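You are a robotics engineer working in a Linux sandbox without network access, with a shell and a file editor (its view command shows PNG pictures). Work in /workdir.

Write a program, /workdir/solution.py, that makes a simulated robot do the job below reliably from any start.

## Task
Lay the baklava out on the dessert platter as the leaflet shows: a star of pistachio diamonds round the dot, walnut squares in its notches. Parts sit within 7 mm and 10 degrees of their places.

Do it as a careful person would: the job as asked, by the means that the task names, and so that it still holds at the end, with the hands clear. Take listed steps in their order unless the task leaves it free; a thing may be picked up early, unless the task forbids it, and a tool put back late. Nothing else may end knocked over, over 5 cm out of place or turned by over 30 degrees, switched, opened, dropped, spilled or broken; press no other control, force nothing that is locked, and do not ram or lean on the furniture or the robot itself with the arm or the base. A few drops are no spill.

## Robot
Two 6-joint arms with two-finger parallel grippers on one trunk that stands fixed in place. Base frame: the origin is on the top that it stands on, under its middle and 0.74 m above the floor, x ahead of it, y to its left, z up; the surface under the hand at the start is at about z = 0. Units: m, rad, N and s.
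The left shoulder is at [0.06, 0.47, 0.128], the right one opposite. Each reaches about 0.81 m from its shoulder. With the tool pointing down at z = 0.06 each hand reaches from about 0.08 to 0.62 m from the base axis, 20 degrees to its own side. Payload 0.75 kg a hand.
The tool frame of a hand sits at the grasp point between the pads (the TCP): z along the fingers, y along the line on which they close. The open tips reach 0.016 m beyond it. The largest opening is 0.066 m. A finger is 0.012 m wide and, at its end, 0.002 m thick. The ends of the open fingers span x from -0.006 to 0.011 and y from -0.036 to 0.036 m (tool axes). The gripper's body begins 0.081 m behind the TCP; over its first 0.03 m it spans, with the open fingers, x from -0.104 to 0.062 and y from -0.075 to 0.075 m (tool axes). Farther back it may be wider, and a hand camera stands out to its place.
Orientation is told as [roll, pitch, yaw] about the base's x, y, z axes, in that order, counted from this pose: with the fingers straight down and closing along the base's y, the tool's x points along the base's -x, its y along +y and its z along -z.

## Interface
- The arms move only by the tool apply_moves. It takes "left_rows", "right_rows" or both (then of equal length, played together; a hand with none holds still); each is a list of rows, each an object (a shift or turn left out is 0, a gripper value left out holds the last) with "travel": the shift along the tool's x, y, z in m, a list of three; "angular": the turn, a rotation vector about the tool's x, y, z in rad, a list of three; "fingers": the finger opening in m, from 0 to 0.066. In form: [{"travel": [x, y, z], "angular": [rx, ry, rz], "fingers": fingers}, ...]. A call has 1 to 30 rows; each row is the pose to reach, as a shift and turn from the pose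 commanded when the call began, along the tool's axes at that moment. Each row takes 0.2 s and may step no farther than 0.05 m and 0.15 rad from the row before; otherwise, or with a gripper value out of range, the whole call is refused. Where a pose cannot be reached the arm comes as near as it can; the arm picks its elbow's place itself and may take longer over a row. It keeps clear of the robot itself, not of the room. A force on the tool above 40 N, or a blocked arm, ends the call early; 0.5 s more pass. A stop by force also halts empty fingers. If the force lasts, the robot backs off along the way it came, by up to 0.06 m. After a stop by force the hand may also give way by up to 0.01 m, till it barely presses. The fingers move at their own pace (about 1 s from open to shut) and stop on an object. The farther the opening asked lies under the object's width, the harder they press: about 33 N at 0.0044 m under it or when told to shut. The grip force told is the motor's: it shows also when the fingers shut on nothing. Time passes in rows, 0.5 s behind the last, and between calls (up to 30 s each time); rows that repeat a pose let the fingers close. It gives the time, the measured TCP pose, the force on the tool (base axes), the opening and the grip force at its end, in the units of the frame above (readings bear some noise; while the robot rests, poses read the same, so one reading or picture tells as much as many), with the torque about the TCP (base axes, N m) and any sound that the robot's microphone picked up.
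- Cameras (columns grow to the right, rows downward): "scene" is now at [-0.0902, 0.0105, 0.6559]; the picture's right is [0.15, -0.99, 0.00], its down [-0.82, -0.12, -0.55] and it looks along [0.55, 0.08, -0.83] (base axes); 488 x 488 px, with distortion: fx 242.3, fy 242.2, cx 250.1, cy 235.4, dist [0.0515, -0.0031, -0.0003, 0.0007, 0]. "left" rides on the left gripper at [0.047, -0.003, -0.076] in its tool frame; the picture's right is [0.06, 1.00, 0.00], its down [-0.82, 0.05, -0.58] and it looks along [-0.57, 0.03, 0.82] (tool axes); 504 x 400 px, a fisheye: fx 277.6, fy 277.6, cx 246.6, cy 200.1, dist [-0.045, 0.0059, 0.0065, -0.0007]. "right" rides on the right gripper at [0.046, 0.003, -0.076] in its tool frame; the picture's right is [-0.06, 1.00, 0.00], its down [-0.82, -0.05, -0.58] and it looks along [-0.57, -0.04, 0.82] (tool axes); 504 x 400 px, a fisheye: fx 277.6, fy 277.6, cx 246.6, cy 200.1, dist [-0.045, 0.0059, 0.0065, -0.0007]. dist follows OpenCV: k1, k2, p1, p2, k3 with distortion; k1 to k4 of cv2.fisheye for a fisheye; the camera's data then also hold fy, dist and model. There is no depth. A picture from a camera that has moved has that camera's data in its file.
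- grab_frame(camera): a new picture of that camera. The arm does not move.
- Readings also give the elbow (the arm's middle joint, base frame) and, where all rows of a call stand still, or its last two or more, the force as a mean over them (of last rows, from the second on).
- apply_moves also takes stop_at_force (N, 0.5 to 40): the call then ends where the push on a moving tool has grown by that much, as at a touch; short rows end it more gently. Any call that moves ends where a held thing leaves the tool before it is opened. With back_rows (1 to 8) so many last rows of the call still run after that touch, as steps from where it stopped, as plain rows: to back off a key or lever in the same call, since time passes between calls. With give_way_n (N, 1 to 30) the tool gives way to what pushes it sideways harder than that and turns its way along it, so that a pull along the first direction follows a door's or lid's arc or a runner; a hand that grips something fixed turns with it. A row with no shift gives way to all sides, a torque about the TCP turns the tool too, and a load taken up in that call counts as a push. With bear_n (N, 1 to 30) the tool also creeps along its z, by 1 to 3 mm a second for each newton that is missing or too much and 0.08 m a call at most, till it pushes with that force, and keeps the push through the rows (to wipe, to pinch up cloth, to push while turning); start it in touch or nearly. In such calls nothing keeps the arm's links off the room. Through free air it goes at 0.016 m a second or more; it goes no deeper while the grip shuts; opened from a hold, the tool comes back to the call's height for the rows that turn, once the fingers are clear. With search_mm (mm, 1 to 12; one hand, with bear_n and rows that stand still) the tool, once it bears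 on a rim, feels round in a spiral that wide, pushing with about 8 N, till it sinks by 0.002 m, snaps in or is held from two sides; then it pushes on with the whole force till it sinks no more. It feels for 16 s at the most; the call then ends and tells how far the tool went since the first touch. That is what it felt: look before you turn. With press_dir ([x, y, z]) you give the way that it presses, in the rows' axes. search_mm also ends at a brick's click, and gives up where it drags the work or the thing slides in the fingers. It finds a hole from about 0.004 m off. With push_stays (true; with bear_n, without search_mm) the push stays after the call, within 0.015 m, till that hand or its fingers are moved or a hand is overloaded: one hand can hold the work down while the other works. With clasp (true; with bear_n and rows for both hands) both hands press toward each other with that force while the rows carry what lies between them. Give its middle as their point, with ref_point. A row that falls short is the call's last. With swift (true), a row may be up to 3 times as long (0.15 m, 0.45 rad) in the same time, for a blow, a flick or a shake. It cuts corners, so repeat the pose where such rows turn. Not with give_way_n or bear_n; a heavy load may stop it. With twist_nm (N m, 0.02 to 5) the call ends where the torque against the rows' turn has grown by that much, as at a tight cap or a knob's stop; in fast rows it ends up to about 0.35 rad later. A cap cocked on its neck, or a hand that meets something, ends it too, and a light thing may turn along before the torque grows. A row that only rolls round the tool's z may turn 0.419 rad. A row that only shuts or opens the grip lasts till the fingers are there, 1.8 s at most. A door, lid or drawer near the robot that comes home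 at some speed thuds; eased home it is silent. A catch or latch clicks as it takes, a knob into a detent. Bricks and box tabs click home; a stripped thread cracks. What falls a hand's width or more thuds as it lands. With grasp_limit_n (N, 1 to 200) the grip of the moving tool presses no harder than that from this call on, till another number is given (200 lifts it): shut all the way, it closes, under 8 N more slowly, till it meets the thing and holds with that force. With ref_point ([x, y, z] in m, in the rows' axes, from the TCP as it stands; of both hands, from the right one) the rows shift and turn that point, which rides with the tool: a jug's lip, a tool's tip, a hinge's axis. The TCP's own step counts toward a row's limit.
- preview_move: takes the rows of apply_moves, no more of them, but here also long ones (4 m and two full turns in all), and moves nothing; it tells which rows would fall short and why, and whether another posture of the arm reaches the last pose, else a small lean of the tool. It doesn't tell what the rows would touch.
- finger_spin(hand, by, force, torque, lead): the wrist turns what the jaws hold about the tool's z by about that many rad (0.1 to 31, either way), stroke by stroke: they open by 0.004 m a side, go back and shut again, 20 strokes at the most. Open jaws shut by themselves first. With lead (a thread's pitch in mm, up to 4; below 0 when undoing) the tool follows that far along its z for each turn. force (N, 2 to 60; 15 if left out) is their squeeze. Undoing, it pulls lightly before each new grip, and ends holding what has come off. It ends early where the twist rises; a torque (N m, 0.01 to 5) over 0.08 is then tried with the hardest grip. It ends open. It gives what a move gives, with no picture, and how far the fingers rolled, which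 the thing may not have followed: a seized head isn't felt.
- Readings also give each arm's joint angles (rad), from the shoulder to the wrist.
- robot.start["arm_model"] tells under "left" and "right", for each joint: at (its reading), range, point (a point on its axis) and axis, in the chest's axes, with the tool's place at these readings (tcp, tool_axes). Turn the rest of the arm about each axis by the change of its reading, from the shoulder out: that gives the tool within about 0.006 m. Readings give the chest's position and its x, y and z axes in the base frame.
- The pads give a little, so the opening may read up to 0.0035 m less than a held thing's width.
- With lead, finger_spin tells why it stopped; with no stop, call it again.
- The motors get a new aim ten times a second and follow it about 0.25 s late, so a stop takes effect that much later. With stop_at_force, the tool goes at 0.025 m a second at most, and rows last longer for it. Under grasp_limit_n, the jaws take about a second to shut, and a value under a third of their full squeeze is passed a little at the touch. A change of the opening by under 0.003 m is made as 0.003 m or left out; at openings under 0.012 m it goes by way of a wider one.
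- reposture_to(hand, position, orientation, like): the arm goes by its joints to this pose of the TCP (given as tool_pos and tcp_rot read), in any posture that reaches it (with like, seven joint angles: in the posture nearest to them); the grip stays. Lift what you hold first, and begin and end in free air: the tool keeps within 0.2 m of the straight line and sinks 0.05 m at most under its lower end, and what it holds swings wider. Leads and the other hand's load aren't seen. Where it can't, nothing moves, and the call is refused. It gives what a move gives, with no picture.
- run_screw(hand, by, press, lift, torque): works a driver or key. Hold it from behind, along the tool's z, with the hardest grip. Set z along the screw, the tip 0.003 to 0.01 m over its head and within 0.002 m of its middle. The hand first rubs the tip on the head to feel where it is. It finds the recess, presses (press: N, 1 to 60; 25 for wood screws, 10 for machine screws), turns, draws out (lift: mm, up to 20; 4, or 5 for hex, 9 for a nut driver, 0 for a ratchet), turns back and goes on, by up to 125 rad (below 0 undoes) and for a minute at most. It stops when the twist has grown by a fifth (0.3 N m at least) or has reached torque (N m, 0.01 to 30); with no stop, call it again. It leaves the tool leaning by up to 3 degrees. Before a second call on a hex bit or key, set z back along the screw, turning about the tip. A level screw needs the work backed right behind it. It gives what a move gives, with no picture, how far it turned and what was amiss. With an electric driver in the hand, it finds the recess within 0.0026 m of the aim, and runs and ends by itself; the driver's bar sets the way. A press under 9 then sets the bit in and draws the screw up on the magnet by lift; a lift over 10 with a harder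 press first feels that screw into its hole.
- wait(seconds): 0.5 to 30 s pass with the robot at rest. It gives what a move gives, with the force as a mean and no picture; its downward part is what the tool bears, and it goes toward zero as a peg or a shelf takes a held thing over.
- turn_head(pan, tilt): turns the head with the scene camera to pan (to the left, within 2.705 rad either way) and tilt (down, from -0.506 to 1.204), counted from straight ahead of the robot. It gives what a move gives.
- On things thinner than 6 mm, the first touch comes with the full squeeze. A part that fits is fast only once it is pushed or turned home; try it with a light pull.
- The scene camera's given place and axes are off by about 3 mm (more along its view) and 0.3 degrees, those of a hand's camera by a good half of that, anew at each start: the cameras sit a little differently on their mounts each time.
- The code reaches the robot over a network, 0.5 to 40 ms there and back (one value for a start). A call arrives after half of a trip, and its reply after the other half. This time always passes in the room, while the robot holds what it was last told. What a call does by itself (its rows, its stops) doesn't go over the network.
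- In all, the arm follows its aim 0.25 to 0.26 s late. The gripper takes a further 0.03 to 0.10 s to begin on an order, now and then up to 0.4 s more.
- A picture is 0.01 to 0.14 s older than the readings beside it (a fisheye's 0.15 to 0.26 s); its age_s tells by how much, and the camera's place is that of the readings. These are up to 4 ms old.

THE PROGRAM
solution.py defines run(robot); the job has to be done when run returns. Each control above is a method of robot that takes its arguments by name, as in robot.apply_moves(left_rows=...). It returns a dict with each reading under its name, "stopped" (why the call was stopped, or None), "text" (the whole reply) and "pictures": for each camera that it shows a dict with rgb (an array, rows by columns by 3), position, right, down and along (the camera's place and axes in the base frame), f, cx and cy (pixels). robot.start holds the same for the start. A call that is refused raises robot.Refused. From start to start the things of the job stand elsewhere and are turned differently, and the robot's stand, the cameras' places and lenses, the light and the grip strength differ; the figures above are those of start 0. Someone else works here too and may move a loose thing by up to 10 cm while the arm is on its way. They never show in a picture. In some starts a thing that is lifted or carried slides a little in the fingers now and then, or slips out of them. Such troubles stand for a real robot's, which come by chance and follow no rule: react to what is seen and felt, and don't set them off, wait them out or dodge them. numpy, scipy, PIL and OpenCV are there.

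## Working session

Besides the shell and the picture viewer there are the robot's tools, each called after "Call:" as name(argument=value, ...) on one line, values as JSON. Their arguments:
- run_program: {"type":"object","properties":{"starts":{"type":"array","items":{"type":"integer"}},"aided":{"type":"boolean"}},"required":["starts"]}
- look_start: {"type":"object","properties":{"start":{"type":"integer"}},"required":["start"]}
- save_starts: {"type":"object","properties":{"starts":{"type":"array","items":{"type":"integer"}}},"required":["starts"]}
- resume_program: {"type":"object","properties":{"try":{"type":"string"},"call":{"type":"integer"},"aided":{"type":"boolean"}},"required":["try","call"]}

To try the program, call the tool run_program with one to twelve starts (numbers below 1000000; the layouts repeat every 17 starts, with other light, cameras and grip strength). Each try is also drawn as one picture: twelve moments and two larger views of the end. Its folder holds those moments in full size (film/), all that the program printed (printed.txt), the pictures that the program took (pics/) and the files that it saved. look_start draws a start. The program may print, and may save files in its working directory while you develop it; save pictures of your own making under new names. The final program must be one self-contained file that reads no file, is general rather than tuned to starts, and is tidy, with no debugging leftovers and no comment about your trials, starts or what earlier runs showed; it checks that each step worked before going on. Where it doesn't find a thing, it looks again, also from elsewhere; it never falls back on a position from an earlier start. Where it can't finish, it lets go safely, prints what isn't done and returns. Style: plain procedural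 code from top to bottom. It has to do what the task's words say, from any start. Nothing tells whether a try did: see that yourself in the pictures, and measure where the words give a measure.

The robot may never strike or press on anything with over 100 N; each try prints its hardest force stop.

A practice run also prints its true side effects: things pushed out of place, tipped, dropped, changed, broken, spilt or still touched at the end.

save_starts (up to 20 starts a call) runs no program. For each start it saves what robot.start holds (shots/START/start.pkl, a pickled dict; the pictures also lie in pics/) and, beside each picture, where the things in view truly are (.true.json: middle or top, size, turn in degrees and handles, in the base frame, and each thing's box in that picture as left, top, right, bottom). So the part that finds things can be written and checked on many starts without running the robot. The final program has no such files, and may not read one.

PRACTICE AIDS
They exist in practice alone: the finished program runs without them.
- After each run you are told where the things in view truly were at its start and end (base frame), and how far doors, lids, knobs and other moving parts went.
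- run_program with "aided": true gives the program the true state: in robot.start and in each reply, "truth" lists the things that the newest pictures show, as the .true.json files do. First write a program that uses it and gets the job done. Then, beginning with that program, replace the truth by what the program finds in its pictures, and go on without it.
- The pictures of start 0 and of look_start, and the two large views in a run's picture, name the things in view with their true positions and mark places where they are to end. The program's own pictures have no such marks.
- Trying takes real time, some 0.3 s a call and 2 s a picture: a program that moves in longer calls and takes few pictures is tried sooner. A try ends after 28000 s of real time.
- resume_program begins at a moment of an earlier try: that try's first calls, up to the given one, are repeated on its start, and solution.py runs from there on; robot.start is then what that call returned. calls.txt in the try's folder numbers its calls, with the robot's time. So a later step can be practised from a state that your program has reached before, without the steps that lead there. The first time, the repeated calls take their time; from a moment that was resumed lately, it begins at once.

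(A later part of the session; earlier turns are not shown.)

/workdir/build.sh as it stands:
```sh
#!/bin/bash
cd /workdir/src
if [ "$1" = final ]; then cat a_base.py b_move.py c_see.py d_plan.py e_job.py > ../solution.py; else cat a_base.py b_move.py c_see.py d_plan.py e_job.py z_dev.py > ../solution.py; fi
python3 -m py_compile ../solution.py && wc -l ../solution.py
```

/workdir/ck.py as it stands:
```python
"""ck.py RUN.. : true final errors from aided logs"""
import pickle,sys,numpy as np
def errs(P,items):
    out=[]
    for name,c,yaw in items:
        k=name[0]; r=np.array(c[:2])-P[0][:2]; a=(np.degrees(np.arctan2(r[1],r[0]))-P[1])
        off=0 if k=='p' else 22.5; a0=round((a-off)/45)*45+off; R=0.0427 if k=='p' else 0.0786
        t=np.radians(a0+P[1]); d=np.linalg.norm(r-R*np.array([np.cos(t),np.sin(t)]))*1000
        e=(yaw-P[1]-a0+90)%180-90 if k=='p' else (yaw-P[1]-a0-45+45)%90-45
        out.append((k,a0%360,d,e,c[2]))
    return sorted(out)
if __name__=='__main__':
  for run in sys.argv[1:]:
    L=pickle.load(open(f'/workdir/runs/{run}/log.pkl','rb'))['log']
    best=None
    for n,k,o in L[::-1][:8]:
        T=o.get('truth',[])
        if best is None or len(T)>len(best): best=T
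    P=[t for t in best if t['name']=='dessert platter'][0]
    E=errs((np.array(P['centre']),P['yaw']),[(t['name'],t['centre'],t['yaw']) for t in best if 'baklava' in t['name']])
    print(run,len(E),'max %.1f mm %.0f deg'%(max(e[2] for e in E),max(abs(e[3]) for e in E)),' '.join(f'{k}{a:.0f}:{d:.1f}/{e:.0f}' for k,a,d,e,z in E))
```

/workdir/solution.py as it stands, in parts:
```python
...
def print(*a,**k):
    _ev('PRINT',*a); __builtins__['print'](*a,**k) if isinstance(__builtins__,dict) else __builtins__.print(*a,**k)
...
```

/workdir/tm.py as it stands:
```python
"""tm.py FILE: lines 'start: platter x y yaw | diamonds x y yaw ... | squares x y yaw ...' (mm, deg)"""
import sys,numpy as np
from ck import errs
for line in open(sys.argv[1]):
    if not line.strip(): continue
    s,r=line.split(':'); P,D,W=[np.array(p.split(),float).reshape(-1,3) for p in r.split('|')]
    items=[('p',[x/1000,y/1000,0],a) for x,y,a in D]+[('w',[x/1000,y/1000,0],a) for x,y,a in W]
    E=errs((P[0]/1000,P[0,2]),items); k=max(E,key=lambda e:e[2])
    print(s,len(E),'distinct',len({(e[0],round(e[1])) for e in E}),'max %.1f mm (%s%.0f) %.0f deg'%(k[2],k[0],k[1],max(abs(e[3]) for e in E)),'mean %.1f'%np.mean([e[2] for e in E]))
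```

View /workdir/v/a.png

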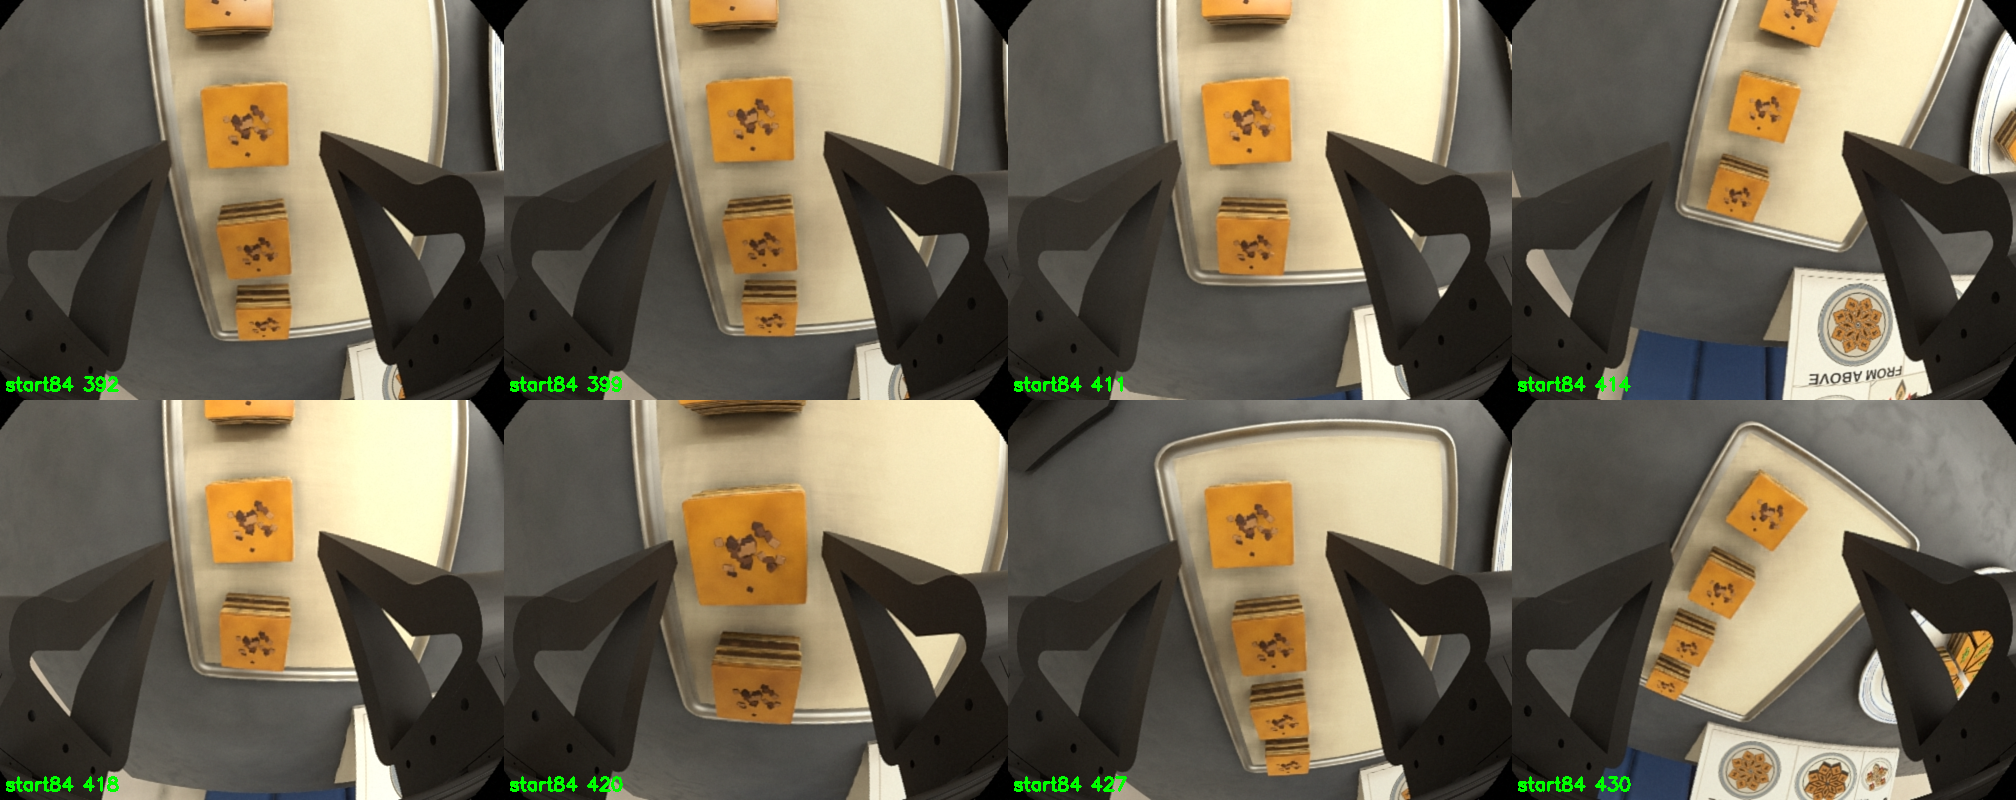

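```bash
cd /workdir && cp -r src src_030 && ./build.sh final && awk 'length>120{print FILENAME": "FNR}' solution.py; python3 -m pyflakes solution.py 2>&1 | head; grep -nE 'open\(|pickle|truth|print\(|import |debug|trial|start [0-9]' solution.py; python3 - <<'E'
import ast,re
s=open('/workdir/solution.py').read(); t=ast.parse(s)
names=[n.name for n in t.body if isinstance(n,ast.FunctionDef)]+[x.id for n in t.body if isinstance(n,ast.Assign) for x in n.targets]
print('unused:',[n for n in names if len(re.findall(r'\b'+n+r'\b',s))<2])
for f in t.body:
    if isinstance(f,ast.FunctionDef):
        used={n.id for n in ast.walk(f) if isinstance(n,ast.Name) and isinstance(n.ctx,ast.Load)}
        stored={n.id for n in ast.walk(f) if isinstance(n,ast.Name) and isinstance(n.ctx,ast.Store)}|{a.arg for a in f.args.args}
        if stored-used-{'_'}: print(f.name,stored-used-{'_'})
E
grep -n -B3 '^# -----' solution.py | head -60; tail -25 solution.py
```

```text
1530 ../solution.py
python3.13: No module named pyflakes
7:import cv2
8:import numpy as np
9:from numpy.linalg import inv, norm
10:from scipy.ndimage import (gaussian_filter1d, gaussian_gradient_magnitude, map_coordinates, minimum_filter1d,
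12:from scipy.sparse.csgraph import dijkstra
13:from scipy.spatial.transform import Rotation
1525:        print("Done: all 16 pieces lie in their places.")
1527:    print(f"Not done: {trouble}.")
1530:        print(f"{lacking} of the 8 {kind} pieces are not in their places.")
unused: ['run']
87-ASKEW = (0.02, 0.02, 0.01, 0.25, 0.25, 0.2)
88-
89-
90:# ---------------------------------------------------------------- geometry
--
182-    return frame @ level(0, 0, 0, yaw - wrap(yaw, SYMMETRY[kind]))
183-
184-
185:# ---------------------------------------------------------------- arms
--
425-        renew_aim(robot, arm)
426-
427-
428:# ---------------------------------------------------------------- pictures
--
593-    return True
594-
595-
596:# ---------------------------------------------------------------- pieces
--
719-    return sorted(fits, key=lambda fit: -fit["support"])
720-
721-
722:# ---------------------------------------------------------------- platter
--
819-            for stat, middle in zip(stats[1:], middles[1:]) if stat[cv2.CC_STAT_AREA] > 200]
820-
821-
822:# ---------------------------------------------------------------- planning
--
1041-    return blocker, nearest_place(blocker)
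1042-
1043-
1044:# ---------------------------------------------------------------- looking round
--
1229-    return any(apart(piece["pose"], other["pose"]) < 0.03 for other in others)
1230-
1231-
1232:# ---------------------------------------------------------------- handling
--
1429-    let_go(robot, arm, LEAST_PLAY)
1430-
1431-
1432:# ---------------------------------------------------------------- the job
        if move:
            move_piece(robot, arms, world, *move)
    return "the platter can't be found"


def run(robot):
    arms = [make_arm(robot, name) for name in ("left", "right")]
    world = {"platter": level(0, 0, 0), "source": level(0, 0, 0), "arm": arms[0], "laid": [], "unclear": 0,
             "supply": {kind: [] for kind in HALF_DIAGONALS}, "failed": []}
    for arm in arms:
        set_aim(robot, arm, park_pose(arm))
    spot_platter(robot, arms, world)
    if all(calibrate(robot, arms, arm, world) for arm in arms[::-1]):
        world["first platter"] = world["platter"]
        trouble = lay_out(robot, arms, world)
    else:
        trouble = "a hand's camera doesn't make out the platter and the fingers"
    take_turn(robot, arms, None)
    if trouble is None:
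        print("Done: all 16 pieces lie in their places.")
        return
    print(f"Not done: {trouble}.")
    for kind in HALF_DIAGONALS:
        lacking = sum(place["kind"] == kind for place in open_places(world["laid"]))
        print(f"{lacking} of the 8 {kind} pieces are not in their places.")
```

Call:
run_program(starts=[77,79,80,82,83,171,346,518,1030,20413,340016,850004])

```text
start 77: the program ran to its end; ended at 727 s after 429 calls; force stops 0; side effects: none; picture: runs/031_start77/film.png
truly, at the start (base frame, m): dessert platter middle [0.295, -0.01, 0.008], turned 90.0 degrees; pistachio baklava middle [0.241, 0.375, 0.018], turned -101.0 degrees; pistachio baklava middle [0.218, 0.272, 0.018], turned -102.0 degrees; pistachio baklava middle [0.311, 0.363, 0.018], turned -106.0 degrees; pistachio baklava middle [0.292, 0.255, 0.018], turned -104.0 degrees; pistachio baklava middle [0.387, 0.348, 0.018], turned -97.0 degrees; pistachio baklava middle [0.364, 0.241, 0.018], turned -101.0 degrees; pistachio baklava middle [0.456, 0.333, 0.018], turned -101.0 degrees; pistachio baklava middle [0.439, 0.229, 0.018], turned -105.0 degrees; walnut baklava middle [0.2, -0.239, 0.018], turned -95.0 degrees; walnut baklava middle [0.197, -0.323, 0.018], turned -97.0 degrees; walnut baklava middle [0.271, -0.242, 0.018], turned -92.0 degrees; walnut baklava middle [0.268, -0.324, 0.018], turned -94.0 degrees; walnut baklava middle [0.346, -0.246, 0.018], turned -96.0 degrees; walnut baklava middle [0.343, -0.328, 0.018], turned -89.0 degrees; walnut baklava middle [0.42, -0.247, 0.018], turned -89.0 degrees
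truly, at the end (base frame, m): dessert platter middle [0.295, -0.01, 0.008], turned 90.0 degrees; pistachio baklava middle [0.326, 0.021, 0.022], turned -135.0 degrees; pistachio baklava middle [0.326, -0.041, 0.022], turned -45.0 degrees; pistachio baklava middle [0.264, -0.04, 0.022], turned 45.0 degrees; pistachio baklava middle [0.339, -0.01, 0.022], turned -179.0 degrees; pistachio baklava middle [0.295, 0.034, 0.022], turned -90.0 degrees; pistachio baklava middle [0.294, -0.053, 0.022], turned -90.0 degrees; pistachio baklava middle [0.264, 0.024, 0.022], turned 134.0 degrees; pistachio baklava middle [0.251, -0.009, 0.022], turned 180.0 degrees; walnut baklava middle [0.326, -0.084, 0.022], turned -112.0 degrees; walnut baklava middle [0.266, -0.085, 0.022], turned -158.0 degrees; walnut baklava middle [0.265, 0.063, 0.022], turned -113.0 degrees; walnut baklava middle [0.326, 0.065, 0.022], turned 22.0 degrees; walnut baklava middle [0.37, 0.021, 0.022], turned -113.0 degrees; walnut baklava middle [0.221, 0.02, 0.022], turned 22.0 degrees; walnut baklava middle [0.22, -0.039, 0.022], turned -23.0 degrees
Done: all 16 pieces lie in their places.

start 79: the program ran to its end; ended at 883 s after 506 calls; force stops 0; side effects: none; picture: runs/031_start79/film.png
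truly, at the start (base frame, m): dessert platter middle [0.411, -0.097, 0.008], turned -87.0 degrees; pistachio baklava middle [0.245, 0.301, 0.018], turned -99.0 degrees; pistachio baklava middle [0.225, 0.198, 0.018], turned -100.0 degrees; pistachio baklava middle [0.316, 0.292, 0.018], turned -104.0 degrees; pistachio baklava middle [0.3, 0.183, 0.018], turned -102.0 degrees; pistachio baklava middle [0.392, 0.279, 0.018], turned -95.0 degrees; pistachio baklava middle [0.373, 0.172, 0.018], turned -99.0 degrees; pistachio baklava middle [0.462, 0.267, 0.018], turned -99.0 degrees; pistachio baklava middle [0.448, 0.162, 0.018], turned -104.0 degrees; walnut baklava middle [0.27, -0.357, 0.018], turned -95.0 degrees; walnut baklava middle [0.266, -0.44, 0.018], turned -97.0 degrees; walnut baklava middle [0.34, -0.36, 0.018], turned -92.0 degrees; walnut baklava middle [0.337, -0.441, 0.018], turned -94.0 degrees; walnut baklava middle [0.415, -0.363, 0.018], turned -96.0 degrees; walnut baklava middle [0.412, -0.445, 0.018], turned -89.0 degrees; walnut baklava middle [0.489, -0.364, 0.018], turned -89.0 degrees
truly, at the end (base frame, m): dessert platter middle [0.411, -0.097, 0.008], turned -87.0 degrees; pistachio baklava middle [0.379, -0.069, 0.022], turned -42.0 degrees; pistachio baklava middle [0.445, -0.124, 0.022], turned -42.0 degrees; pistachio baklava middle [0.441, -0.065, 0.022], turned 48.0 degrees; pistachio baklava middle [0.453, -0.094, 0.022], turned -177.0 degrees; pistachio baklava middle [0.383, -0.128, 0.022], turned -131.0 degrees; pistachio baklava middle [0.413, -0.141, 0.022], turned -87.0 degrees; pistachio baklava middle [0.409, -0.053, 0.022], turned -87.0 degrees; pistachio baklava middle [0.368, -0.1, 0.022], turned -177.0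 degrees; walnut baklava middle [0.437, -0.022, 0.022], turned 116.0 degrees; walnut baklava middle [0.385, -0.171, 0.022], turned -64.0 degrees; walnut baklava middle [0.485, -0.064, 0.022], turned -20.0 degrees; walnut baklava middle [0.334, -0.071, 0.022], turned -64.0 degrees; walnut baklava middle [0.376, -0.023, 0.022], turned -19.0 degrees; walnut baklava middle [0.446, -0.171, 0.022], turned -19.0 degrees; walnut baklava middle [0.338, -0.132, 0.022], turned -19.0 degrees
Done: all 16 pieces lie in their places.

start 80: the program ran to its end; ended at 787 s after 462 calls; force stops 0; side effects: none; picture: runs/031_start80/film.png
truly, at the start (base frame, m): dessert platter middle [0.36, -0.047, 0.008], turned -89.0 degrees; pistachio baklava middle [0.2, 0.321, 0.018], turned -90.0 degrees; pistachio baklava middle [0.197, 0.215, 0.018], turned -91.0 degrees; pistachio baklava middle [0.271, 0.322, 0.018], turned -94.0 degrees; pistachio baklava middle [0.274, 0.212, 0.018], turned -93.0 degrees; pistachio baklava middle [0.349, 0.322, 0.018], turned -86.0 degrees; pistachio baklava middle [0.347, 0.213, 0.018], turned -90.0 degrees; pistachio baklava middle [0.419, 0.321, 0.018], turned -89.0 degrees; pistachio baklava middle [0.422, 0.216, 0.018], turned -94.0 degrees; walnut baklava middle [0.233, -0.343, 0.018], turned -77.0 degrees; walnut baklava middle [0.255, -0.424, 0.018], turned -79.0 degrees; walnut baklava middle [0.301, -0.324, 0.018], turned -74.0 degrees; walnut baklava middle [0.323, -0.403, 0.018], turned -76.0 degrees; walnut baklava middle [0.373, -0.304, 0.018], turned -78.0 degrees; walnut baklava middle [0.396, -0.383, 0.018], turned -71.0 degrees; walnut baklava middle [0.444, -0.282, 0.018], turned -71.0 degrees
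truly, at the end (base frame, m): dessert platter middle [0.36, -0.047, 0.008], turned -89.0 degrees; pistachio baklava middle [0.33, -0.014, 0.022], turned 136.0 degrees; pistachio baklava middle [0.36, -0.002, 0.022], turned -89.0 degrees; pistachio baklava middle [0.391, -0.015, 0.022], turned 45.0 degrees; pistachio baklava middle [0.405, -0.046, 0.022], turned -179.0 degrees; pistachio baklava middle [0.391, -0.079, 0.022], turned -44.0 degrees; pistachio baklava middle [0.363, -0.091, 0.022], turned -89.0 degrees; pistachio baklava middle [0.329, -0.078, 0.022], turned -134.0 degrees; pistachio baklava middle [0.316, -0.048, 0.022], turned -179.0 degrees; walnut baklava middle [0.436, -0.077, 0.022], turned -67.0 degrees; walnut baklava middle [0.33, -0.122, 0.022], turned -67.0 degrees; walnut baklava middle [0.434, -0.015, 0.022], turned -21.0 degrees; walnut baklava middle [0.285, -0.015, 0.022], turned -67.0 degrees; walnut baklava middle [0.326, 0.026, 0.022], turned -22.0 degrees; walnut baklava middle [0.389, 0.027, 0.022], turned -67.0 degrees; walnut baklava middle [0.285, -0.08, 0.022], turned -22.0 degrees
Done: all 16 pieces lie in their places.

start 82: the program ran to its end; ended at 915 s after 507 calls; force stops 0; side effects: none; picture: runs/031_start82/film.png
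truly, at the start (base frame, m): dessert platter middle [0.396, 0.052, 0.008], turned -90.0 degrees; pistachio baklava middle [0.237, 0.421, 0.018], turned -94.0 degrees; pistachio baklava middle [0.227, 0.316, 0.018], turned -95.0 degrees; pistachio baklava middle [0.308, 0.417, 0.018], turned -98.0 degrees; pistachio baklava middle [0.303, 0.308, 0.018], turned -97.0 degrees; pistachio baklava middle [0.386, 0.412, 0.018], turned -90.0 degrees; pistachio baklava middle [0.376, 0.303, 0.018], turned -94.0 degrees; pistachio baklava middle [0.456, 0.406, 0.018], turned -93.0 degrees; pistachio baklava middle [0.452, 0.3, 0.018], turned -98.0 degrees; walnut baklava middle [0.157, -0.182, 0.018], turned -94.0 degrees; walnut baklava middle [0.155, -0.265, 0.018], turned -96.0 degrees; walnut baklava middle [0.228, -0.184, 0.018], turned -91.0 degrees; walnut baklava middle [0.227, -0.265, 0.018], turned -93.0 degrees; walnut baklava middle [0.303, -0.186, 0.018], turned -95.0 degrees; walnut baklava middle [0.302, -0.268, 0.018], turned -88.0 degrees; walnut baklava middle [0.377, -0.185, 0.018], turned -88.0 degrees
truly, at the end (base frame, m): dessert platter middle [0.396, 0.052, 0.008], turned -90.0 degrees; pistachio baklava middle [0.364, 0.082, 0.022], turned -45.0 degrees; pistachio baklava middle [0.426, 0.084, 0.022], turned -135.0 degrees; pistachio baklava middle [0.428, 0.021, 0.022], turned 135.0 degrees; pistachio baklava middle [0.438, 0.053, 0.022], turned 0.0 degrees; pistachio baklava middle [0.393, 0.097, 0.022], turned -90.0 degrees; pistachio baklava middle [0.398, 0.009, 0.022], turned -90.0 degrees; pistachio baklava middle [0.364, 0.022, 0.022], turned -135.0 degrees; pistachio baklava middle [0.352, 0.052, 0.022], turned -180.0 degrees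; walnut baklava middle [0.472, 0.023, 0.022], turned -158.0 degrees; walnut baklava middle [0.364, -0.023, 0.022], turned -157.0 degrees; walnut baklava middle [0.322, 0.022, 0.022], turned -112.0 degrees; walnut baklava middle [0.322, 0.083, 0.022], turned -157.0 degrees; walnut baklava middle [0.426, -0.023, 0.022], turned -112.0 degrees; walnut baklava middle [0.366, 0.124, 0.022], turned -22.0 degrees; walnut baklava middle [0.47, 0.082, 0.022], turned -22.0 degrees
Done: all 16 pieces lie in their places.

start 83: the program ran to its end; ended at 743 s after 427 calls; force stops 0; side effects: none; picture: runs/031_start83/film.png
truly, at the start (base frame, m): dessert platter middle [0.366, 0.007, 0.008], turned 179.0 degrees; pistachio baklava middle [0.235, 0.358, 0.018], turned -80.0 degrees; pistachio baklava middle [0.249, 0.253, 0.018], turned -82.0 degrees; pistachio baklava middle [0.304, 0.371, 0.018], turned -85.0 degrees; pistachio baklava middle [0.325, 0.263, 0.018], turned -83.0 degrees; pistachio baklava middle [0.381, 0.384, 0.018], turned -76.0 degrees; pistachio baklava middle [0.397, 0.276, 0.018], turned -80.0 degrees; pistachio baklava middle [0.45, 0.395, 0.018], turned -80.0 degrees; pistachio baklava middle [0.471, 0.291, 0.018], turned -85.0 degrees; walnut baklava middle [0.208, -0.225, 0.018], turned -96.0 degrees; walnut baklava middle [0.203, -0.308, 0.018], turned -98.0 degrees; walnut baklava middle [0.279, -0.229, 0.018], turned -94.0 degrees; walnut baklava middle [0.274, -0.311, 0.018], turned -95.0 degrees; walnut baklava middle [0.354, -0.235, 0.018], turned -97.0 degrees; walnut baklava middle [0.349, -0.317, 0.018], turned -91.0 degrees; walnut baklava middle [0.428, -0.237, 0.018], turned -91.0 degrees
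truly, at the end (base frame, m): dessert platter middle [0.366, 0.007, 0.008], turned 179.0 degrees; pistachio baklava middle [0.334, -0.023, 0.022], turned -136.0 degrees; pistachio baklava middle [0.367, 0.052, 0.022], turned -91.0 degrees; pistachio baklava middle [0.397, -0.025, 0.022], turned -46.0 degrees; pistachio baklava middle [0.366, -0.037, 0.022], turned -91.0 degrees; pistachio baklava middle [0.336, 0.038, 0.022], turned -46.0 degrees; pistachio baklava middle [0.321, 0.007, 0.022], turned -1.0 degrees; pistachio baklava middle [0.398, 0.038, 0.022], turned 44.0 degrees; pistachio baklava middle [0.41, 0.005, 0.022], turned 179.0 degrees; walnut baklava middle [0.441, 0.035, 0.022], turned -113.0 degrees; walnut baklava middle [0.335, -0.067, 0.022], turned -158.0 degrees; walnut baklava middle [0.337, 0.081, 0.022], turned -114.0 degrees; walnut baklava middle [0.44, -0.024, 0.022], turned 111.0 degrees; walnut baklava middle [0.397, 0.081, 0.022], turned 22.0 degrees; walnut baklava middle [0.292, -0.022, 0.022], turned -23.0 degrees; walnut baklava middle [0.395, -0.07, 0.022], turned -24.0 degrees
Done: all 16 pieces lie in their places.

start 171: the program ran to its end; ended at 610 s after 360 calls; force stops 0; side effects: none; picture: runs/031_start171/film.png
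truly, at the start (base frame, m): dessert platter middle [0.292, -0.044, 0.008], turned 89.0 degrees; pistachio baklava middle [0.212, 0.322, 0.018], turned -93.0 degrees; pistachio baklava middle [0.202, 0.217, 0.018], turned -95.0 degrees; pistachio baklava middle [0.283, 0.319, 0.018], turned -98.0 degrees; pistachio baklava middle [0.278, 0.209, 0.018], turned -96.0 degrees; pistachio baklava middle [0.36, 0.314, 0.018], turned -90.0 degrees; pistachio baklava middle [0.351, 0.205, 0.018], turned -94.0 degrees; pistachio baklava middle [0.43, 0.309, 0.018], turned -93.0 degrees; pistachio baklava middle [0.427, 0.203, 0.018], turned -98.0 degrees; walnut baklava middle [0.239, -0.304, 0.018], turned -96.0 degrees; walnut baklava middle [0.235, -0.387, 0.018], turned -98.0 degrees; walnut baklava middle [0.31, -0.308, 0.018], turned -93.0 degrees; walnut baklava middle [0.306, -0.389, 0.018], turned -95.0 degrees; walnut baklava middle [0.385, -0.312, 0.018], turned -97.0 degrees; walnut baklava middle [0.381, -0.394, 0.018], turned -90.0 degrees; walnut baklava middle [0.459, -0.314, 0.018], turned -90.0 degrees
truly, at the end (base frame, m): dessert platter middle [0.292, -0.044, 0.008], turned 89.0 degrees; pistachio baklava middle [0.261, -0.013, 0.022], turned -46.0 degrees; pistachio baklava middle [0.247, -0.044, 0.022], turned -1.0 degrees; pistachio baklava middle [0.323, -0.013, 0.022], turned 44.0 degrees; pistachio baklava middle [0.335, -0.046, 0.022], turned -1.0 degrees; pistachio baklava middle [0.292, -0.001, 0.022], turned -91.0 degrees; pistachio baklava middle [0.292, -0.089, 0.022], turned -91.0 degrees; pistachio baklava middle [0.323, -0.077, 0.022], turned 134.0 degrees; pistachio baklava middle [0.261, -0.075, 0.022], turned 44.0 degrees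; walnut baklava middle [0.366, -0.015, 0.022], turned -24.0 degrees; walnut baklava middle [0.365, -0.078, 0.022], turned -68.0 degrees; walnut baklava middle [0.263, 0.029, 0.022], turned -24.0 degrees; walnut baklava middle [0.324, 0.03, 0.022], turned -69.0 degrees; walnut baklava middle [0.216, -0.076, 0.022], turned -23.0 degrees; walnut baklava middle [0.217, -0.012, 0.022], turned 22.0 degrees; walnut baklava middle [0.321, -0.12, 0.022], turned -24.0 degrees
Done: all 16 pieces lie in their places.

start 346: the program ran to its end; ended at 788 s after 454 calls; force stops 0; side effects: none; picture: runs/031_start346/film.png
truly, at the start (base frame, m): dessert platter middle [0.363, 0.056, 0.008], turned -88.0 degrees; pistachio baklava middle [0.232, 0.408, 0.018], turned -90.0 degrees; pistachio baklava middle [0.229, 0.302, 0.018], turned -91.0 degrees; pistachio baklava middle [0.303, 0.409, 0.018], turned -95.0 degrees; pistachio baklava middle [0.305, 0.299, 0.018], turned -93.0 degrees; pistachio baklava middle [0.381, 0.408, 0.018], turned -86.0 degrees; pistachio baklava middle [0.378, 0.299, 0.018], turned -90.0 degrees; pistachio baklava middle [0.451, 0.407, 0.018], turned -90.0 degrees; pistachio baklava middle [0.454, 0.301, 0.018], turned -95.0 degrees; walnut baklava middle [0.175, -0.18, 0.018], turned -110.0 degrees; walnut baklava middle [0.151, -0.259, 0.018], turned -112.0 degrees; walnut baklava middle [0.242, -0.2, 0.018], turned -107.0 degrees; walnut baklava middle [0.219, -0.278, 0.018], turned -109.0 degrees; walnut baklava middle [0.314, -0.223, 0.018], turned -110.0 degrees; walnut baklava middle [0.291, -0.301, 0.018], turned -104.0 degrees; walnut baklava middle [0.386, -0.242, 0.018], turned -104.0 degrees
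truly, at the end (base frame, m): dessert platter middle [0.363, 0.056, 0.008], turned -88.0 degrees; pistachio baklava middle [0.394, 0.087, 0.022], turned -134.0 degrees; pistachio baklava middle [0.394, 0.025, 0.022], turned 137.0 degrees; pistachio baklava middle [0.332, 0.025, 0.022], turned -133.0 degrees; pistachio baklava middle [0.407, 0.056, 0.022], turned 2.0 degrees; pistachio baklava middle [0.361, 0.1, 0.022], turned -88.0 degrees; pistachio baklava middle [0.364, 0.012, 0.022], turned -88.0 degrees; pistachio baklava middle [0.331, 0.086, 0.022], turned 137.0 degrees; pistachio baklava middle [0.319, 0.055, 0.022], turned -178.0 degrees; walnut baklava middle [0.396, -0.018, 0.022], turned -111.0 degrees; walnut baklava middle [0.334, -0.02, 0.022], turned -156.0 degrees; walnut baklava middle [0.436, 0.09, 0.022], turned -111.0 degrees; walnut baklava middle [0.439, 0.028, 0.022], turned -155.0 degrees; walnut baklava middle [0.329, 0.13, 0.022], turned -111.0 degrees; walnut baklava middle [0.289, 0.023, 0.022], turned -111.0 degrees; walnut baklava middle [0.392, 0.131, 0.022], turned -65.0 degrees
Done: all 16 pieces lie in their places.

start 518: the program ran to its end; ended at 886 s after 522 calls; force stops 0; side effects: none; picture: runs/031_start518/film.png
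truly, at the start (base frame, m): dessert platter middle [0.349, -0.106, 0.008], turned -91.0 degrees; pistachio baklava middle [0.225, 0.298, 0.018], turned -105.0 degrees; pistachio baklava middle [0.194, 0.197, 0.018], turned -106.0 degrees; pistachio baklava middle [0.293, 0.281, 0.018], turned -110.0 degrees; pistachio baklava middle [0.267, 0.174, 0.018], turned -108.0 degrees; pistachio baklava middle [0.368, 0.26, 0.018], turned -101.0 degrees; pistachio baklava middle [0.338, 0.156, 0.018], turned -105.0 degrees; pistachio baklava middle [0.436, 0.241, 0.018], turned -105.0 degrees; pistachio baklava middle [0.412, 0.138, 0.018], turned -110.0 degrees; walnut baklava middle [0.255, -0.378, 0.018], turned -87.0 degrees; walnut baklava middle [0.264, -0.461, 0.018], turned -89.0 degrees; walnut baklava middle [0.325, -0.37, 0.018], turned -84.0 degrees; walnut baklava middle [0.334, -0.451, 0.018], turned -86.0 degrees; walnut baklava middle [0.4, -0.363, 0.018], turned -87.0 degrees; walnut baklava middle [0.409, -0.444, 0.018], turned -81.0 degrees; walnut baklava middle [0.473, -0.353, 0.018], turned -81.0 degrees
truly, at the end (base frame, m): dessert platter middle [0.349, -0.106, 0.008], turned -91.0 degrees; pistachio baklava middle [0.318, -0.073, 0.022], turned -46.0 degrees; pistachio baklava middle [0.379, -0.14, 0.022], turned 133.0 degrees; pistachio baklava middle [0.381, -0.074, 0.022], turned -137.0 degrees; pistachio baklava middle [0.395, -0.107, 0.022], turned 178.0 degrees; pistachio baklava middle [0.318, -0.136, 0.022], turned -137.0 degrees; pistachio baklava middle [0.348, -0.15, 0.022], turned -91.0 degrees; pistachio baklava middle [0.35, -0.063, 0.022], turned -92.0 degrees; pistachio baklava middle [0.305, -0.105, 0.022], turned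 179.0 degrees; walnut baklava middle [0.423, -0.139, 0.022], turned -69.0 degrees; walnut baklava middle [0.317, -0.18, 0.022], turned -69.0 degrees; walnut baklava middle [0.424, -0.077, 0.022], turned -23.0 degrees; walnut baklava middle [0.275, -0.073, 0.022], turned -69.0 degrees; walnut baklava middle [0.319, -0.031, 0.022], turned -24.0 degrees; walnut baklava middle [0.376, -0.181, 0.022], turned -23.0 degrees; walnut baklava middle [0.272, -0.135, 0.022], turned -23.0 degrees
Done: all 16 pieces lie in their places.

start 1030: the program ran to its end; ended at 900 s after 523 calls; force stops 0; side effects: none; picture: runs/031_start1030/film.png
truly, at the start (base frame, m): dessert platter middle [0.377, -0.062, 0.008], turned -90.0 degrees; pistachio baklava middle [0.181, 0.297, 0.018], turned -83.0 degrees; pistachio baklava middle [0.192, 0.192, 0.018], turned -84.0 degrees; pistachio baklava middle [0.251, 0.308, 0.018], turned -87.0 degrees; pistachio baklava middle [0.268, 0.199, 0.018], turned -85.0 degrees; pistachio baklava middle [0.329, 0.318, 0.018], turned -79.0 degrees; pistachio baklava middle [0.34, 0.209, 0.018], turned -83.0 degrees; pistachio baklava middle [0.399, 0.326, 0.018], turned -82.0 degrees; pistachio baklava middle [0.415, 0.221, 0.018], turned -87.0 degrees; walnut baklava middle [0.229, -0.301, 0.018], turned -91.0 degrees; walnut baklava middle [0.231, -0.384, 0.018], turned -93.0 degrees; walnut baklava middle [0.3, -0.299, 0.018], turned -89.0 degrees; walnut baklava middle [0.302, -0.381, 0.018], turned -90.0 degrees; walnut baklava middle [0.375, -0.298, 0.018], turned -92.0 degrees; walnut baklava middle [0.377, -0.38, 0.018], turned -86.0 degrees; walnut baklava middle [0.449, -0.294, 0.018], turned -86.0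 degrees
truly, at the end (base frame, m): dessert platter middle [0.377, -0.062, 0.008], turned -90.0 degrees; pistachio baklava middle [0.347, -0.029, 0.022], turned -44.0 degrees; pistachio baklava middle [0.333, -0.062, 0.022], turned -179.0 degrees; pistachio baklava middle [0.408, -0.092, 0.022], turned -45.0 degrees; pistachio baklava middle [0.423, -0.062, 0.022], turned 180.0 degrees; pistachio baklava middle [0.376, -0.017, 0.022], turned -90.0 degrees; pistachio baklava middle [0.378, -0.106, 0.022], turned -90.0 degrees; pistachio baklava middle [0.409, -0.032, 0.022], turned -135.0 degrees; pistachio baklava middle [0.345, -0.095, 0.022], turned -136.0 degrees; walnut baklava middle [0.454, -0.092, 0.022], turned -67.0 degrees; walnut baklava middle [0.348, -0.136, 0.022], turned -68.0 degrees; walnut baklava middle [0.451, -0.031, 0.022], turned -22.0 degrees; walnut baklava middle [0.301, -0.032, 0.022], turned -67.0 degrees; walnut baklava middle [0.346, 0.012, 0.022], turned -23.0 degrees; walnut baklava middle [0.407, -0.136, 0.022], turned -23.0 degrees; walnut baklava middle [0.301, -0.094, 0.022], turned -23.0 degrees
Done: all 16 pieces lie in their places.

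start 20413: the program ran to its end; ended at 787 s after 451 calls; force stops 0; side effects: none; picture: runs/031_start20413/film.png
truly, at the start (base frame, m): dessert platter middle [0.382, 0.05, 0.008], turned -89.0 degrees; pistachio baklava middle [0.272, 0.452, 0.018], turned -95.0 degrees; pistachio baklava middle [0.26, 0.348, 0.018], turned -96.0 degrees; pistachio baklava middle [0.343, 0.448, 0.018], turned -99.0 degrees; pistachio baklava middle [0.336, 0.339, 0.018], turned -97.0 degrees; pistachio baklava middle [0.42, 0.442, 0.018], turned -91.0 degrees; pistachio baklava middle [0.409, 0.333, 0.018], turned -95.0 degrees; pistachio baklava middle [0.49, 0.435, 0.018], turned -94.0 degrees; pistachio baklava middle [0.485, 0.329, 0.018], turned -99.0 degrees; walnut baklava middle [0.172, -0.226, 0.018], turned -81.0 degrees; walnut baklava middle [0.189, -0.307, 0.018], turned -83.0 degrees; walnut baklava middle [0.241, -0.211, 0.018], turned -78.0 degrees; walnut baklava middle [0.259, -0.291, 0.018], turned -80.0 degrees; walnut baklava middle [0.315, -0.196, 0.018], turned -82.0 degrees; walnut baklava middle [0.332, -0.277, 0.018], turned -75.0 degrees; walnut baklava middle [0.387, -0.179, 0.018], turned -75.0 degrees
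truly, at the end (base frame, m): dessert platter middle [0.382, 0.05, 0.008], turned -89.0 degrees; pistachio baklava middle [0.412, 0.084, 0.022], turned -135.0 degrees; pistachio baklava middle [0.426, 0.051, 0.022], turned -179.0 degrees; pistachio baklava middle [0.413, 0.019, 0.022], turned 135.0 degrees; pistachio baklava middle [0.337, 0.05, 0.022], turned 0.0 degrees; pistachio baklava middle [0.348, 0.019, 0.022], turned -135.0 degrees; pistachio baklava middle [0.38, 0.007, 0.022], turned -89.0 degrees; pistachio baklava middle [0.349, 0.079, 0.022], turned 135.0 degrees; pistachio baklava middle [0.382, 0.095, 0.022], turned -90.0 degrees; walnut baklava middle [0.456, 0.019, 0.022], turned 23.0 degrees; walnut baklava middle [0.351, -0.025, 0.022], turned -157.0 degrees; walnut baklava middle [0.456, 0.081, 0.022], turned -112.0 degrees; walnut baklava middle [0.306, 0.08, 0.022], turned 113.0 degrees; walnut baklava middle [0.351, 0.122, 0.022], turned -22.0 degrees; walnut baklava middle [0.411, 0.127, 0.022], turned -67.0 degrees; walnut baklava middle [0.306, 0.019, 0.022], turned -22.0 degrees
Done: all 16 pieces lie in their places.

start 340016: the program ran to its end; ended at 835 s after 484 calls; force stops 0; side effects: none; picture: runs/031_start340016/film.png
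truly, at the start (base frame, m): dessert platter middle [0.341, -0.053, 0.008], turned -88.0 degrees; pistachio baklava middle [0.185, 0.309, 0.018], turned -92.0 degrees; pistachio baklava middle [0.178, 0.204, 0.018], turned -93.0 degrees; pistachio baklava middle [0.255, 0.308, 0.018], turned -96.0 degrees; pistachio baklava middle [0.254, 0.198, 0.018], turned -95.0 degrees; pistachio baklava middle [0.333, 0.305, 0.018], turned -88.0 degrees; pistachio baklava middle [0.327, 0.196, 0.018], turned -92.0 degrees; pistachio baklava middle [0.403, 0.302, 0.018], turned -91.0 degrees; pistachio baklava middle [0.403, 0.196, 0.018], turned -96.0 degrees; walnut baklava middle [0.277, -0.287, 0.018], turned -102.0 degrees; walnut baklava middle [0.264, -0.37, 0.018], turned -104.0 degrees; walnut baklava middle [0.347, -0.299, 0.018], turned -99.0 degrees; walnut baklava middle [0.334, -0.379, 0.018], turned -101.0 degrees; walnut baklava middle [0.421, -0.312, 0.018], turned -103.0 degrees; walnut baklava middle [0.408, -0.393, 0.018], turned -96.0 degrees; walnut baklava middle [0.494, -0.322, 0.018], turned -96.0 degrees
truly, at the end (base frame, m): dessert platter middle [0.341, -0.053, 0.008], turned -88.0 degrees; pistachio baklava middle [0.309, -0.024, 0.022], turned -43.0 degrees; pistachio baklava middle [0.34, -0.009, 0.022], turned -88.0 degrees; pistachio baklava middle [0.373, -0.022, 0.022], turned 47.0 degrees; pistachio baklava middle [0.386, -0.052, 0.022], turned -178.0 degrees; pistachio baklava middle [0.311, -0.086, 0.022], turned -133.0 degrees; pistachio baklava middle [0.342, -0.097, 0.022], turned -88.0 degrees; pistachio baklava middle [0.372, -0.086, 0.022], turned -46.0 degrees; pistachio baklava middle [0.296, -0.056, 0.022], turned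 -178.0 degrees; walnut baklava middle [0.307, 0.021, 0.022], turned -21.0 degrees; walnut baklava middle [0.311, -0.128, 0.022], turned -66.0 degrees; walnut baklava middle [0.414, -0.019, 0.022], turned -21.0 degrees; walnut baklava middle [0.37, 0.023, 0.022], turned 114.0 degrees; walnut baklava middle [0.267, -0.087, 0.022], turned -21.0 degrees; walnut baklava middle [0.264, -0.026, 0.022], turned -66.0 degrees; walnut baklava middle [0.372, -0.126, 0.022], turned -21.0 degrees
Done: all 16 pieces lie in their places.

start 850004: the program ran to its end; ended at 949 s after 553 calls; force stops 0; side effects: none; picture: runs/031_start850004/film.png
truly, at the start (base frame, m): dessert platter middle [0.335, -0.1, 0.008], turned -93.0 degrees; pistachio baklava middle [0.088, 0.255, 0.018], turned -91.0 degrees; pistachio baklava middle [0.083, 0.15, 0.018], turned -92.0 degrees; pistachio baklava middle [0.159, 0.256, 0.018], turned -96.0 degrees; pistachio baklava middle [0.159, 0.146, 0.018], turned -94.0 degrees; pistachio baklava middle [0.237, 0.254, 0.018], turned -87.0 degrees; pistachio baklava middle [0.232, 0.145, 0.018], turned -91.0 degrees; pistachio baklava middle [0.307, 0.252, 0.018], turned -91.0 degrees; pistachio baklava middle [0.308, 0.146, 0.018], turned -95.0 degrees; walnut baklava middle [0.223, -0.349, 0.018], turned -91.0 degrees; walnut baklava middle [0.226, -0.432, 0.018], turned -93.0 degrees; walnut baklava middle [0.294, -0.347, 0.018], turned -88.0 degrees; walnut baklava middle [0.297, -0.429, 0.018], turned -90.0 degrees; walnut baklava middle [0.369, -0.346, 0.018], turned -92.0 degrees; walnut baklava middle [0.372, -0.428, 0.018], turned -85.0 degrees; walnut baklava middle [0.443, -0.341, 0.018], turned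 -85.0 degrees
truly, at the end (base frame, m): dessert platter middle [0.335, -0.1, 0.008], turned -93.0 degrees; pistachio baklava middle [0.305, -0.07, 0.022], turned -47.0 degrees; pistachio baklava middle [0.379, -0.103, 0.022], turned -2.0 degrees; pistachio baklava middle [0.367, -0.07, 0.022], turned -138.0 degrees; pistachio baklava middle [0.328, -0.145, 0.022], turned -93.0 degrees; pistachio baklava middle [0.302, -0.13, 0.022], turned -138.0 degrees; pistachio baklava middle [0.29, -0.099, 0.022], turned 178.0 degrees; pistachio baklava middle [0.364, -0.133, 0.022], turned 132.0 degrees; pistachio baklava middle [0.336, -0.055, 0.022], turned -92.0 degrees; walnut baklava middle [0.407, -0.135, 0.022], turned -70.0 degrees; walnut baklava middle [0.262, -0.065, 0.022], turned -70.0 degrees; walnut baklava middle [0.412, -0.073, 0.022], turned -26.0 degrees; walnut baklava middle [0.368, -0.028, 0.022], turned -71.0 degrees; walnut baklava middle [0.307, -0.026, 0.022], turned -25.0 degrees; walnut baklava middle [0.361, -0.176, 0.022], turned -26.0 degrees; walnut baklava middle [0.26, -0.126, 0.022], turned -25.0 degrees
Done: all 16 pieces lie in their places.
```

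```bash
cd /workdir && cat > /tmp/t031.txt <<'E'
77: 295 -10 90 | 326 21 -135 326 -41 -45 264 -40 45 339 -10 -179 295 34 -90 294 -53 -90 264 24 134 251 -9 180 | 326 -84 -112 266 -85 -158 265 63 -113 326 65 22 370 21 -113 221 20 22 220 -39 -23
79: 411 -97 -87 | 379 -69 -42 445 -124 -42 441 -65 48 453 -94 -177 383 -128 -131 413 -141 -87 409 -53 -87 368 -100 -177 | 437 -22 116 385 -171 -64 485 -64 -20 334 -71 -64 376 -23 -19 446 -171 -19 338 -132 -19
80: 360 -47 -89 | 330 -14 136 360 -2 -89 391 -15 45 405 -46 -179 391 -79 -44 363 -91 -89 329 -78 -134 316 -48 -179 | 436 -77 -67 330 -122 -67 434 -15 -21 285 -15 -67 326 26 -22 389 27 -67 285 -80 -22
82: 396 52 -90 | 364 82 -45 426 84 -135 428 21 135 438 53 0 393 97 -90 398 9 -90 364 22 -135 352 52 -180 | 472 23 -158 364 -23 -157 322 22 -112 322 83 -157 426 -23 -112 366 124 -22 470 82 -22
83: 366 7 179 | 334 -23 -136 367 52 -91 397 -25 -46 366 -37 -91 336 38 -46 321 7 -1 398 38 44 410 5 179 | 441 35 -113 335 -67 -158 337 81 -114 440 -24 111 397 81 22 292 -22 -23 395 -70 -24
171: 292 -44 89 | 261 -13 -46 247 -44 -1 323 -13 44 335 -46 -1 292 -1 -91 292 -89 -91 323 -77 134 261 -75 44 | 366 -15 -24 365 -78 -68 263 29 -24 324 30 -69 216 -76 -23 217 -12 22 321 -120 -24
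346: 363 56 -88 | 394 87 -134 394 25 137 332 25 -133 407 56 2 361 100 -88 364 12 -88 331 86 137 319 55 -178 | 396 -18 -111 334 -20 -156 436 90 -111 439 28 -155 329 130 -111 289 23 -111 392 131 -65
518: 349 -106 -91 | 318 -73 -46 379 -140 133 381 -74 -137 395 -107 178 318 -136 -137 348 -150 -91 350 -63 -92 305 -105 179 | 423 -139 -69 317 -180 -69 424 -77 -23 275 -73 -69 319 -31 -24 376 -181 -23 272 -135 -23
1030: 377 -62 -90 | 347 -29 -44 333 -62 -179 408 -92 -45 423 -62 180 376 -17 -90 378 -106 -90 409 -32 -135 345 -95 -136 | 454 -92 -67 348 -136 -68 451 -31 -22 301 -32 -67 346 12 -23 407 -136 -23 301 -94 -23
20413: 382 50 -89 | 412 84 -135 426 51 -179 413 19 135 337 50 0 348 19 -135 380 7 -89 349 79 135 382 95 -90 | 456 19 23 351 -25 -157 456 81 -112 306 80 113 351 122 -22 411 127 -67 306 19 -22
340016: 341 -53 -88 | 309 -24 -43 340 -9 -88 373 -22 47 386 -52 -178 311 -86 -133 342 -97 -88 372 -86 -46 296 -56 -178 | 307 21 -21 311 -128 -66 414 -19 -21 370 23 114 267 -87 -21 264 -26 -66 372 -126 -21
850004: 335 -100 -93 | 305 -70 -47 379 -103 -2 367 -70 -138 328 -145 -93 302 -130 -138 290 -99 178 364 -133 132 336 -55 -92 | 407 -135 -70 262 -65 -70 412 -73 -26 368 -28 -71 307 -26 -25 361 -176 -26 260 -126 -25
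E
python3 tm.py /tmp/t031.txt; ls runs/031_start77 runs/031_start77/film; ls runs/031_start77/pics | tail -4; head -12 runs/031_start77/calls.txt | cut -c1-260; echo; for d in runs/030_start68 runs/031_*; do echo "$d $(grep -ciE 'stopp|held|thud' $d/calls.txt)"; done; cat runs/031_start77/printed.txt
```

```text
77 15 distinct 15 max 3.9 mm (p45) 1 deg mean 1.7
79 15 distinct 15 max 3.3 mm (w22) 1 deg mean 1.8
80 15 distinct 15 max 3.7 mm (w248) 1 deg mean 2.4
82 15 distinct 15 max 3.8 mm (p180) 0 deg mean 2.0
83 15 distinct 15 max 3.9 mm (w112) 0 deg mean 1.8
171 15 distinct 15 max 4.3 mm (w112) 0 deg mean 2.0
346 15 distinct 15 max 2.8 mm (w202) 1 deg mean 2.0
518 15 distinct 15 max 3.9 mm (w292) 1 deg mean 2.2
1030 15 distinct 15 max 4.4 mm (w68) 1 deg mean 2.4
20413 15 distinct 15 max 4.3 mm (p315) 1 deg mean 2.6
340016 15 distinct 15 max 3.9 mm (p45) 3 deg mean 2.4
850004 15 distinct 15 max 5.3 mm (p0) 1 deg mean 2.1
runs/031_start77:
calls.txt
film
film.png
pics
printed.txt
solution.py

runs/031_start77/film:
00_0s.png
01_27s.png
02_51s.png
03_91s.png
04_142s.png
05_184s.png
06_262s.png
07_316s.png
08_440s.png
09_602s.png
10_673s.png
11_727s.png
472_right.json
472_right.png
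476_right.json
476_right.png
1 1.9 s reposture_to
2 3.5 s reposture_to
3 4.9 s apply_moves
4 6.2 s apply_moves
5 6.2 s grab_frame
6 10.6 s apply_moves
7 10.6 s grab_frame
8 15.2 s apply_moves
9 19.7 s apply_moves
10 19.7 s grab_frame
11 21.9 s apply_moves
12 21.9 s grab_frame

runs/030_start68 0
runs/031_start1030 0
runs/031_start171 0
runs/031_start20413 0
runs/031_start340016 0
runs/031_start346 0
runs/031_start518 0
runs/031_start77 0
runs/031_start79 0
runs/031_start80 0
runs/031_start82 0
runs/031_start83 0
runs/031_start850004 0
Done: all 16 pieces lie in their places.
```

```bash
cd /workdir && python3 - <<'E'
import glob,re,os
for d in sorted(glob.glob('runs/030_*'))+sorted(glob.glob('runs/031_*')):
    C=[l.split() for l in open(d+'/calls.txt') if l.strip()]
    t=[float(c[1]) for c in C]
    rep=[(int(c[0]),C[i-1][3][:5],round(t[i-1]-t[i-2],1),round(t[i-2]-t[i-3],1)) for i,c in enumerate(C) if c[3]=='reposture_to' and i>2]
    extra=''
    if os.path.exists(d+'/events.txt'):
        extra=[l.split()[0] for l in open(d+'/events.txt') if ' recover ' in l]
    print(d[5:],rep,extra)
E
cmp solution.py runs/031_start77/solution.py && echo same-as-tested
python3 - <<'E'
import cv2,glob,numpy as np,os
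ims=[]
for d in sorted(glob.glob('/workdir/runs/031_*'),key=lambda d:int(d.split('start')[1])):
    fs=sorted([f for f in glob.glob(d+'/pics/*.png') if 'scene' not in f],key=lambda f:int(os.path.basename(f).split('_')[0]))
    im=cv2.imread(fs[-1]); h,w=im.shape[:2]
    im=cv2.resize(im[0:int(h*.72),int(w*.215):int(w*.785)],(380,380))
    ims.append(cv2.putText(im,d.split('_')[1],(5,20),0,0.6,(0,255,0),2))
cv2.imwrite('/workdir/v/a.png',np.vstack([np.hstack(ims[i:i+4]) for i in range(0,12,4)]))
ims=[]
for d in sorted(glob.glob('/workdir/runs/031_*'),key=lambda d:int(d.split('start')[1])):
    im=cv2.imread(sorted(glob.glob(d+'/film/*.png'))[-1]); h,w=im.shape[:2]
    im=cv2.resize(im[:int(h*.7)],(400,280))
    ims.append(cv2.putText(im,d.split('_')[1],(5,20),0,0.6,(0,255,0),2))
cv2.imwrite('/workdir/v/b.png',np.vstack([np.hstack(ims[i:i+4]) for i in range(0,12,4)]))
E
```

```text
030_start68 [(68, 'apply', 1.1, 3.1), (397, 'apply', 1.3, 1.9)] ['68', '397']
030_start69 [(69, 'apply', 1.1, 2.1)] ['69']
030_start70 [] []
030_start71 [] []
030_start72 [(336, 'apply', 1.1, 2.7), (472, 'apply', 1.2, 2.8), (529, 'apply', 1.8, 2.2)] ['336', '472', '529']
030_start73 [(435, 'apply', 3.7, 1.8), (452, 'apply', 1.2, 4.6)] ['452']
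030_start74 [(25, 'apply', 1.1, 3.4), (264, 'apply', 1.1, 2.3)] ['25', '264']
030_start75 [] []
030_start76 [] []
030_start78 [] []
030_start81 [(457, 'apply', 4.5, 1.8)] []
030_start84 [(267, 'apply', 4.8, 1.7), (405, 'apply', 1.2, 2.1), (468, 'apply', 1.3, 3.2)] ['405', '468']
031_start1030 [(320, 'apply', 5.6, 0.0), (453, 'apply', 4.7, 1.8)] 
031_start171 [] 
031_start20413 [(179, 'apply', 4.5, 1.7)] 
031_start340016 [(352, 'apply', 5.9, 0.0)] 
031_start346 [] 
031_start518 [(52, 'apply', 1.1, 2.0), (97, 'apply', 5.4, 1.7)] 
031_start77 [(220, 'apply', 1.3, 2.4), (395, 'apply', 1.1, 3.0)] 
031_start79 [] 
031_start80 [] 
031_start82 [(124, 'apply', 1.2, 1.7), (219, 'apply', 1.1, 1.9), (453, 'apply', 4.6, 1.8)] 
031_start83 [(276, 'apply', 1.2, 3.3)] 
031_start850004 [(466, 'apply', 1.1, 2.2)] 
same-as-tested
```

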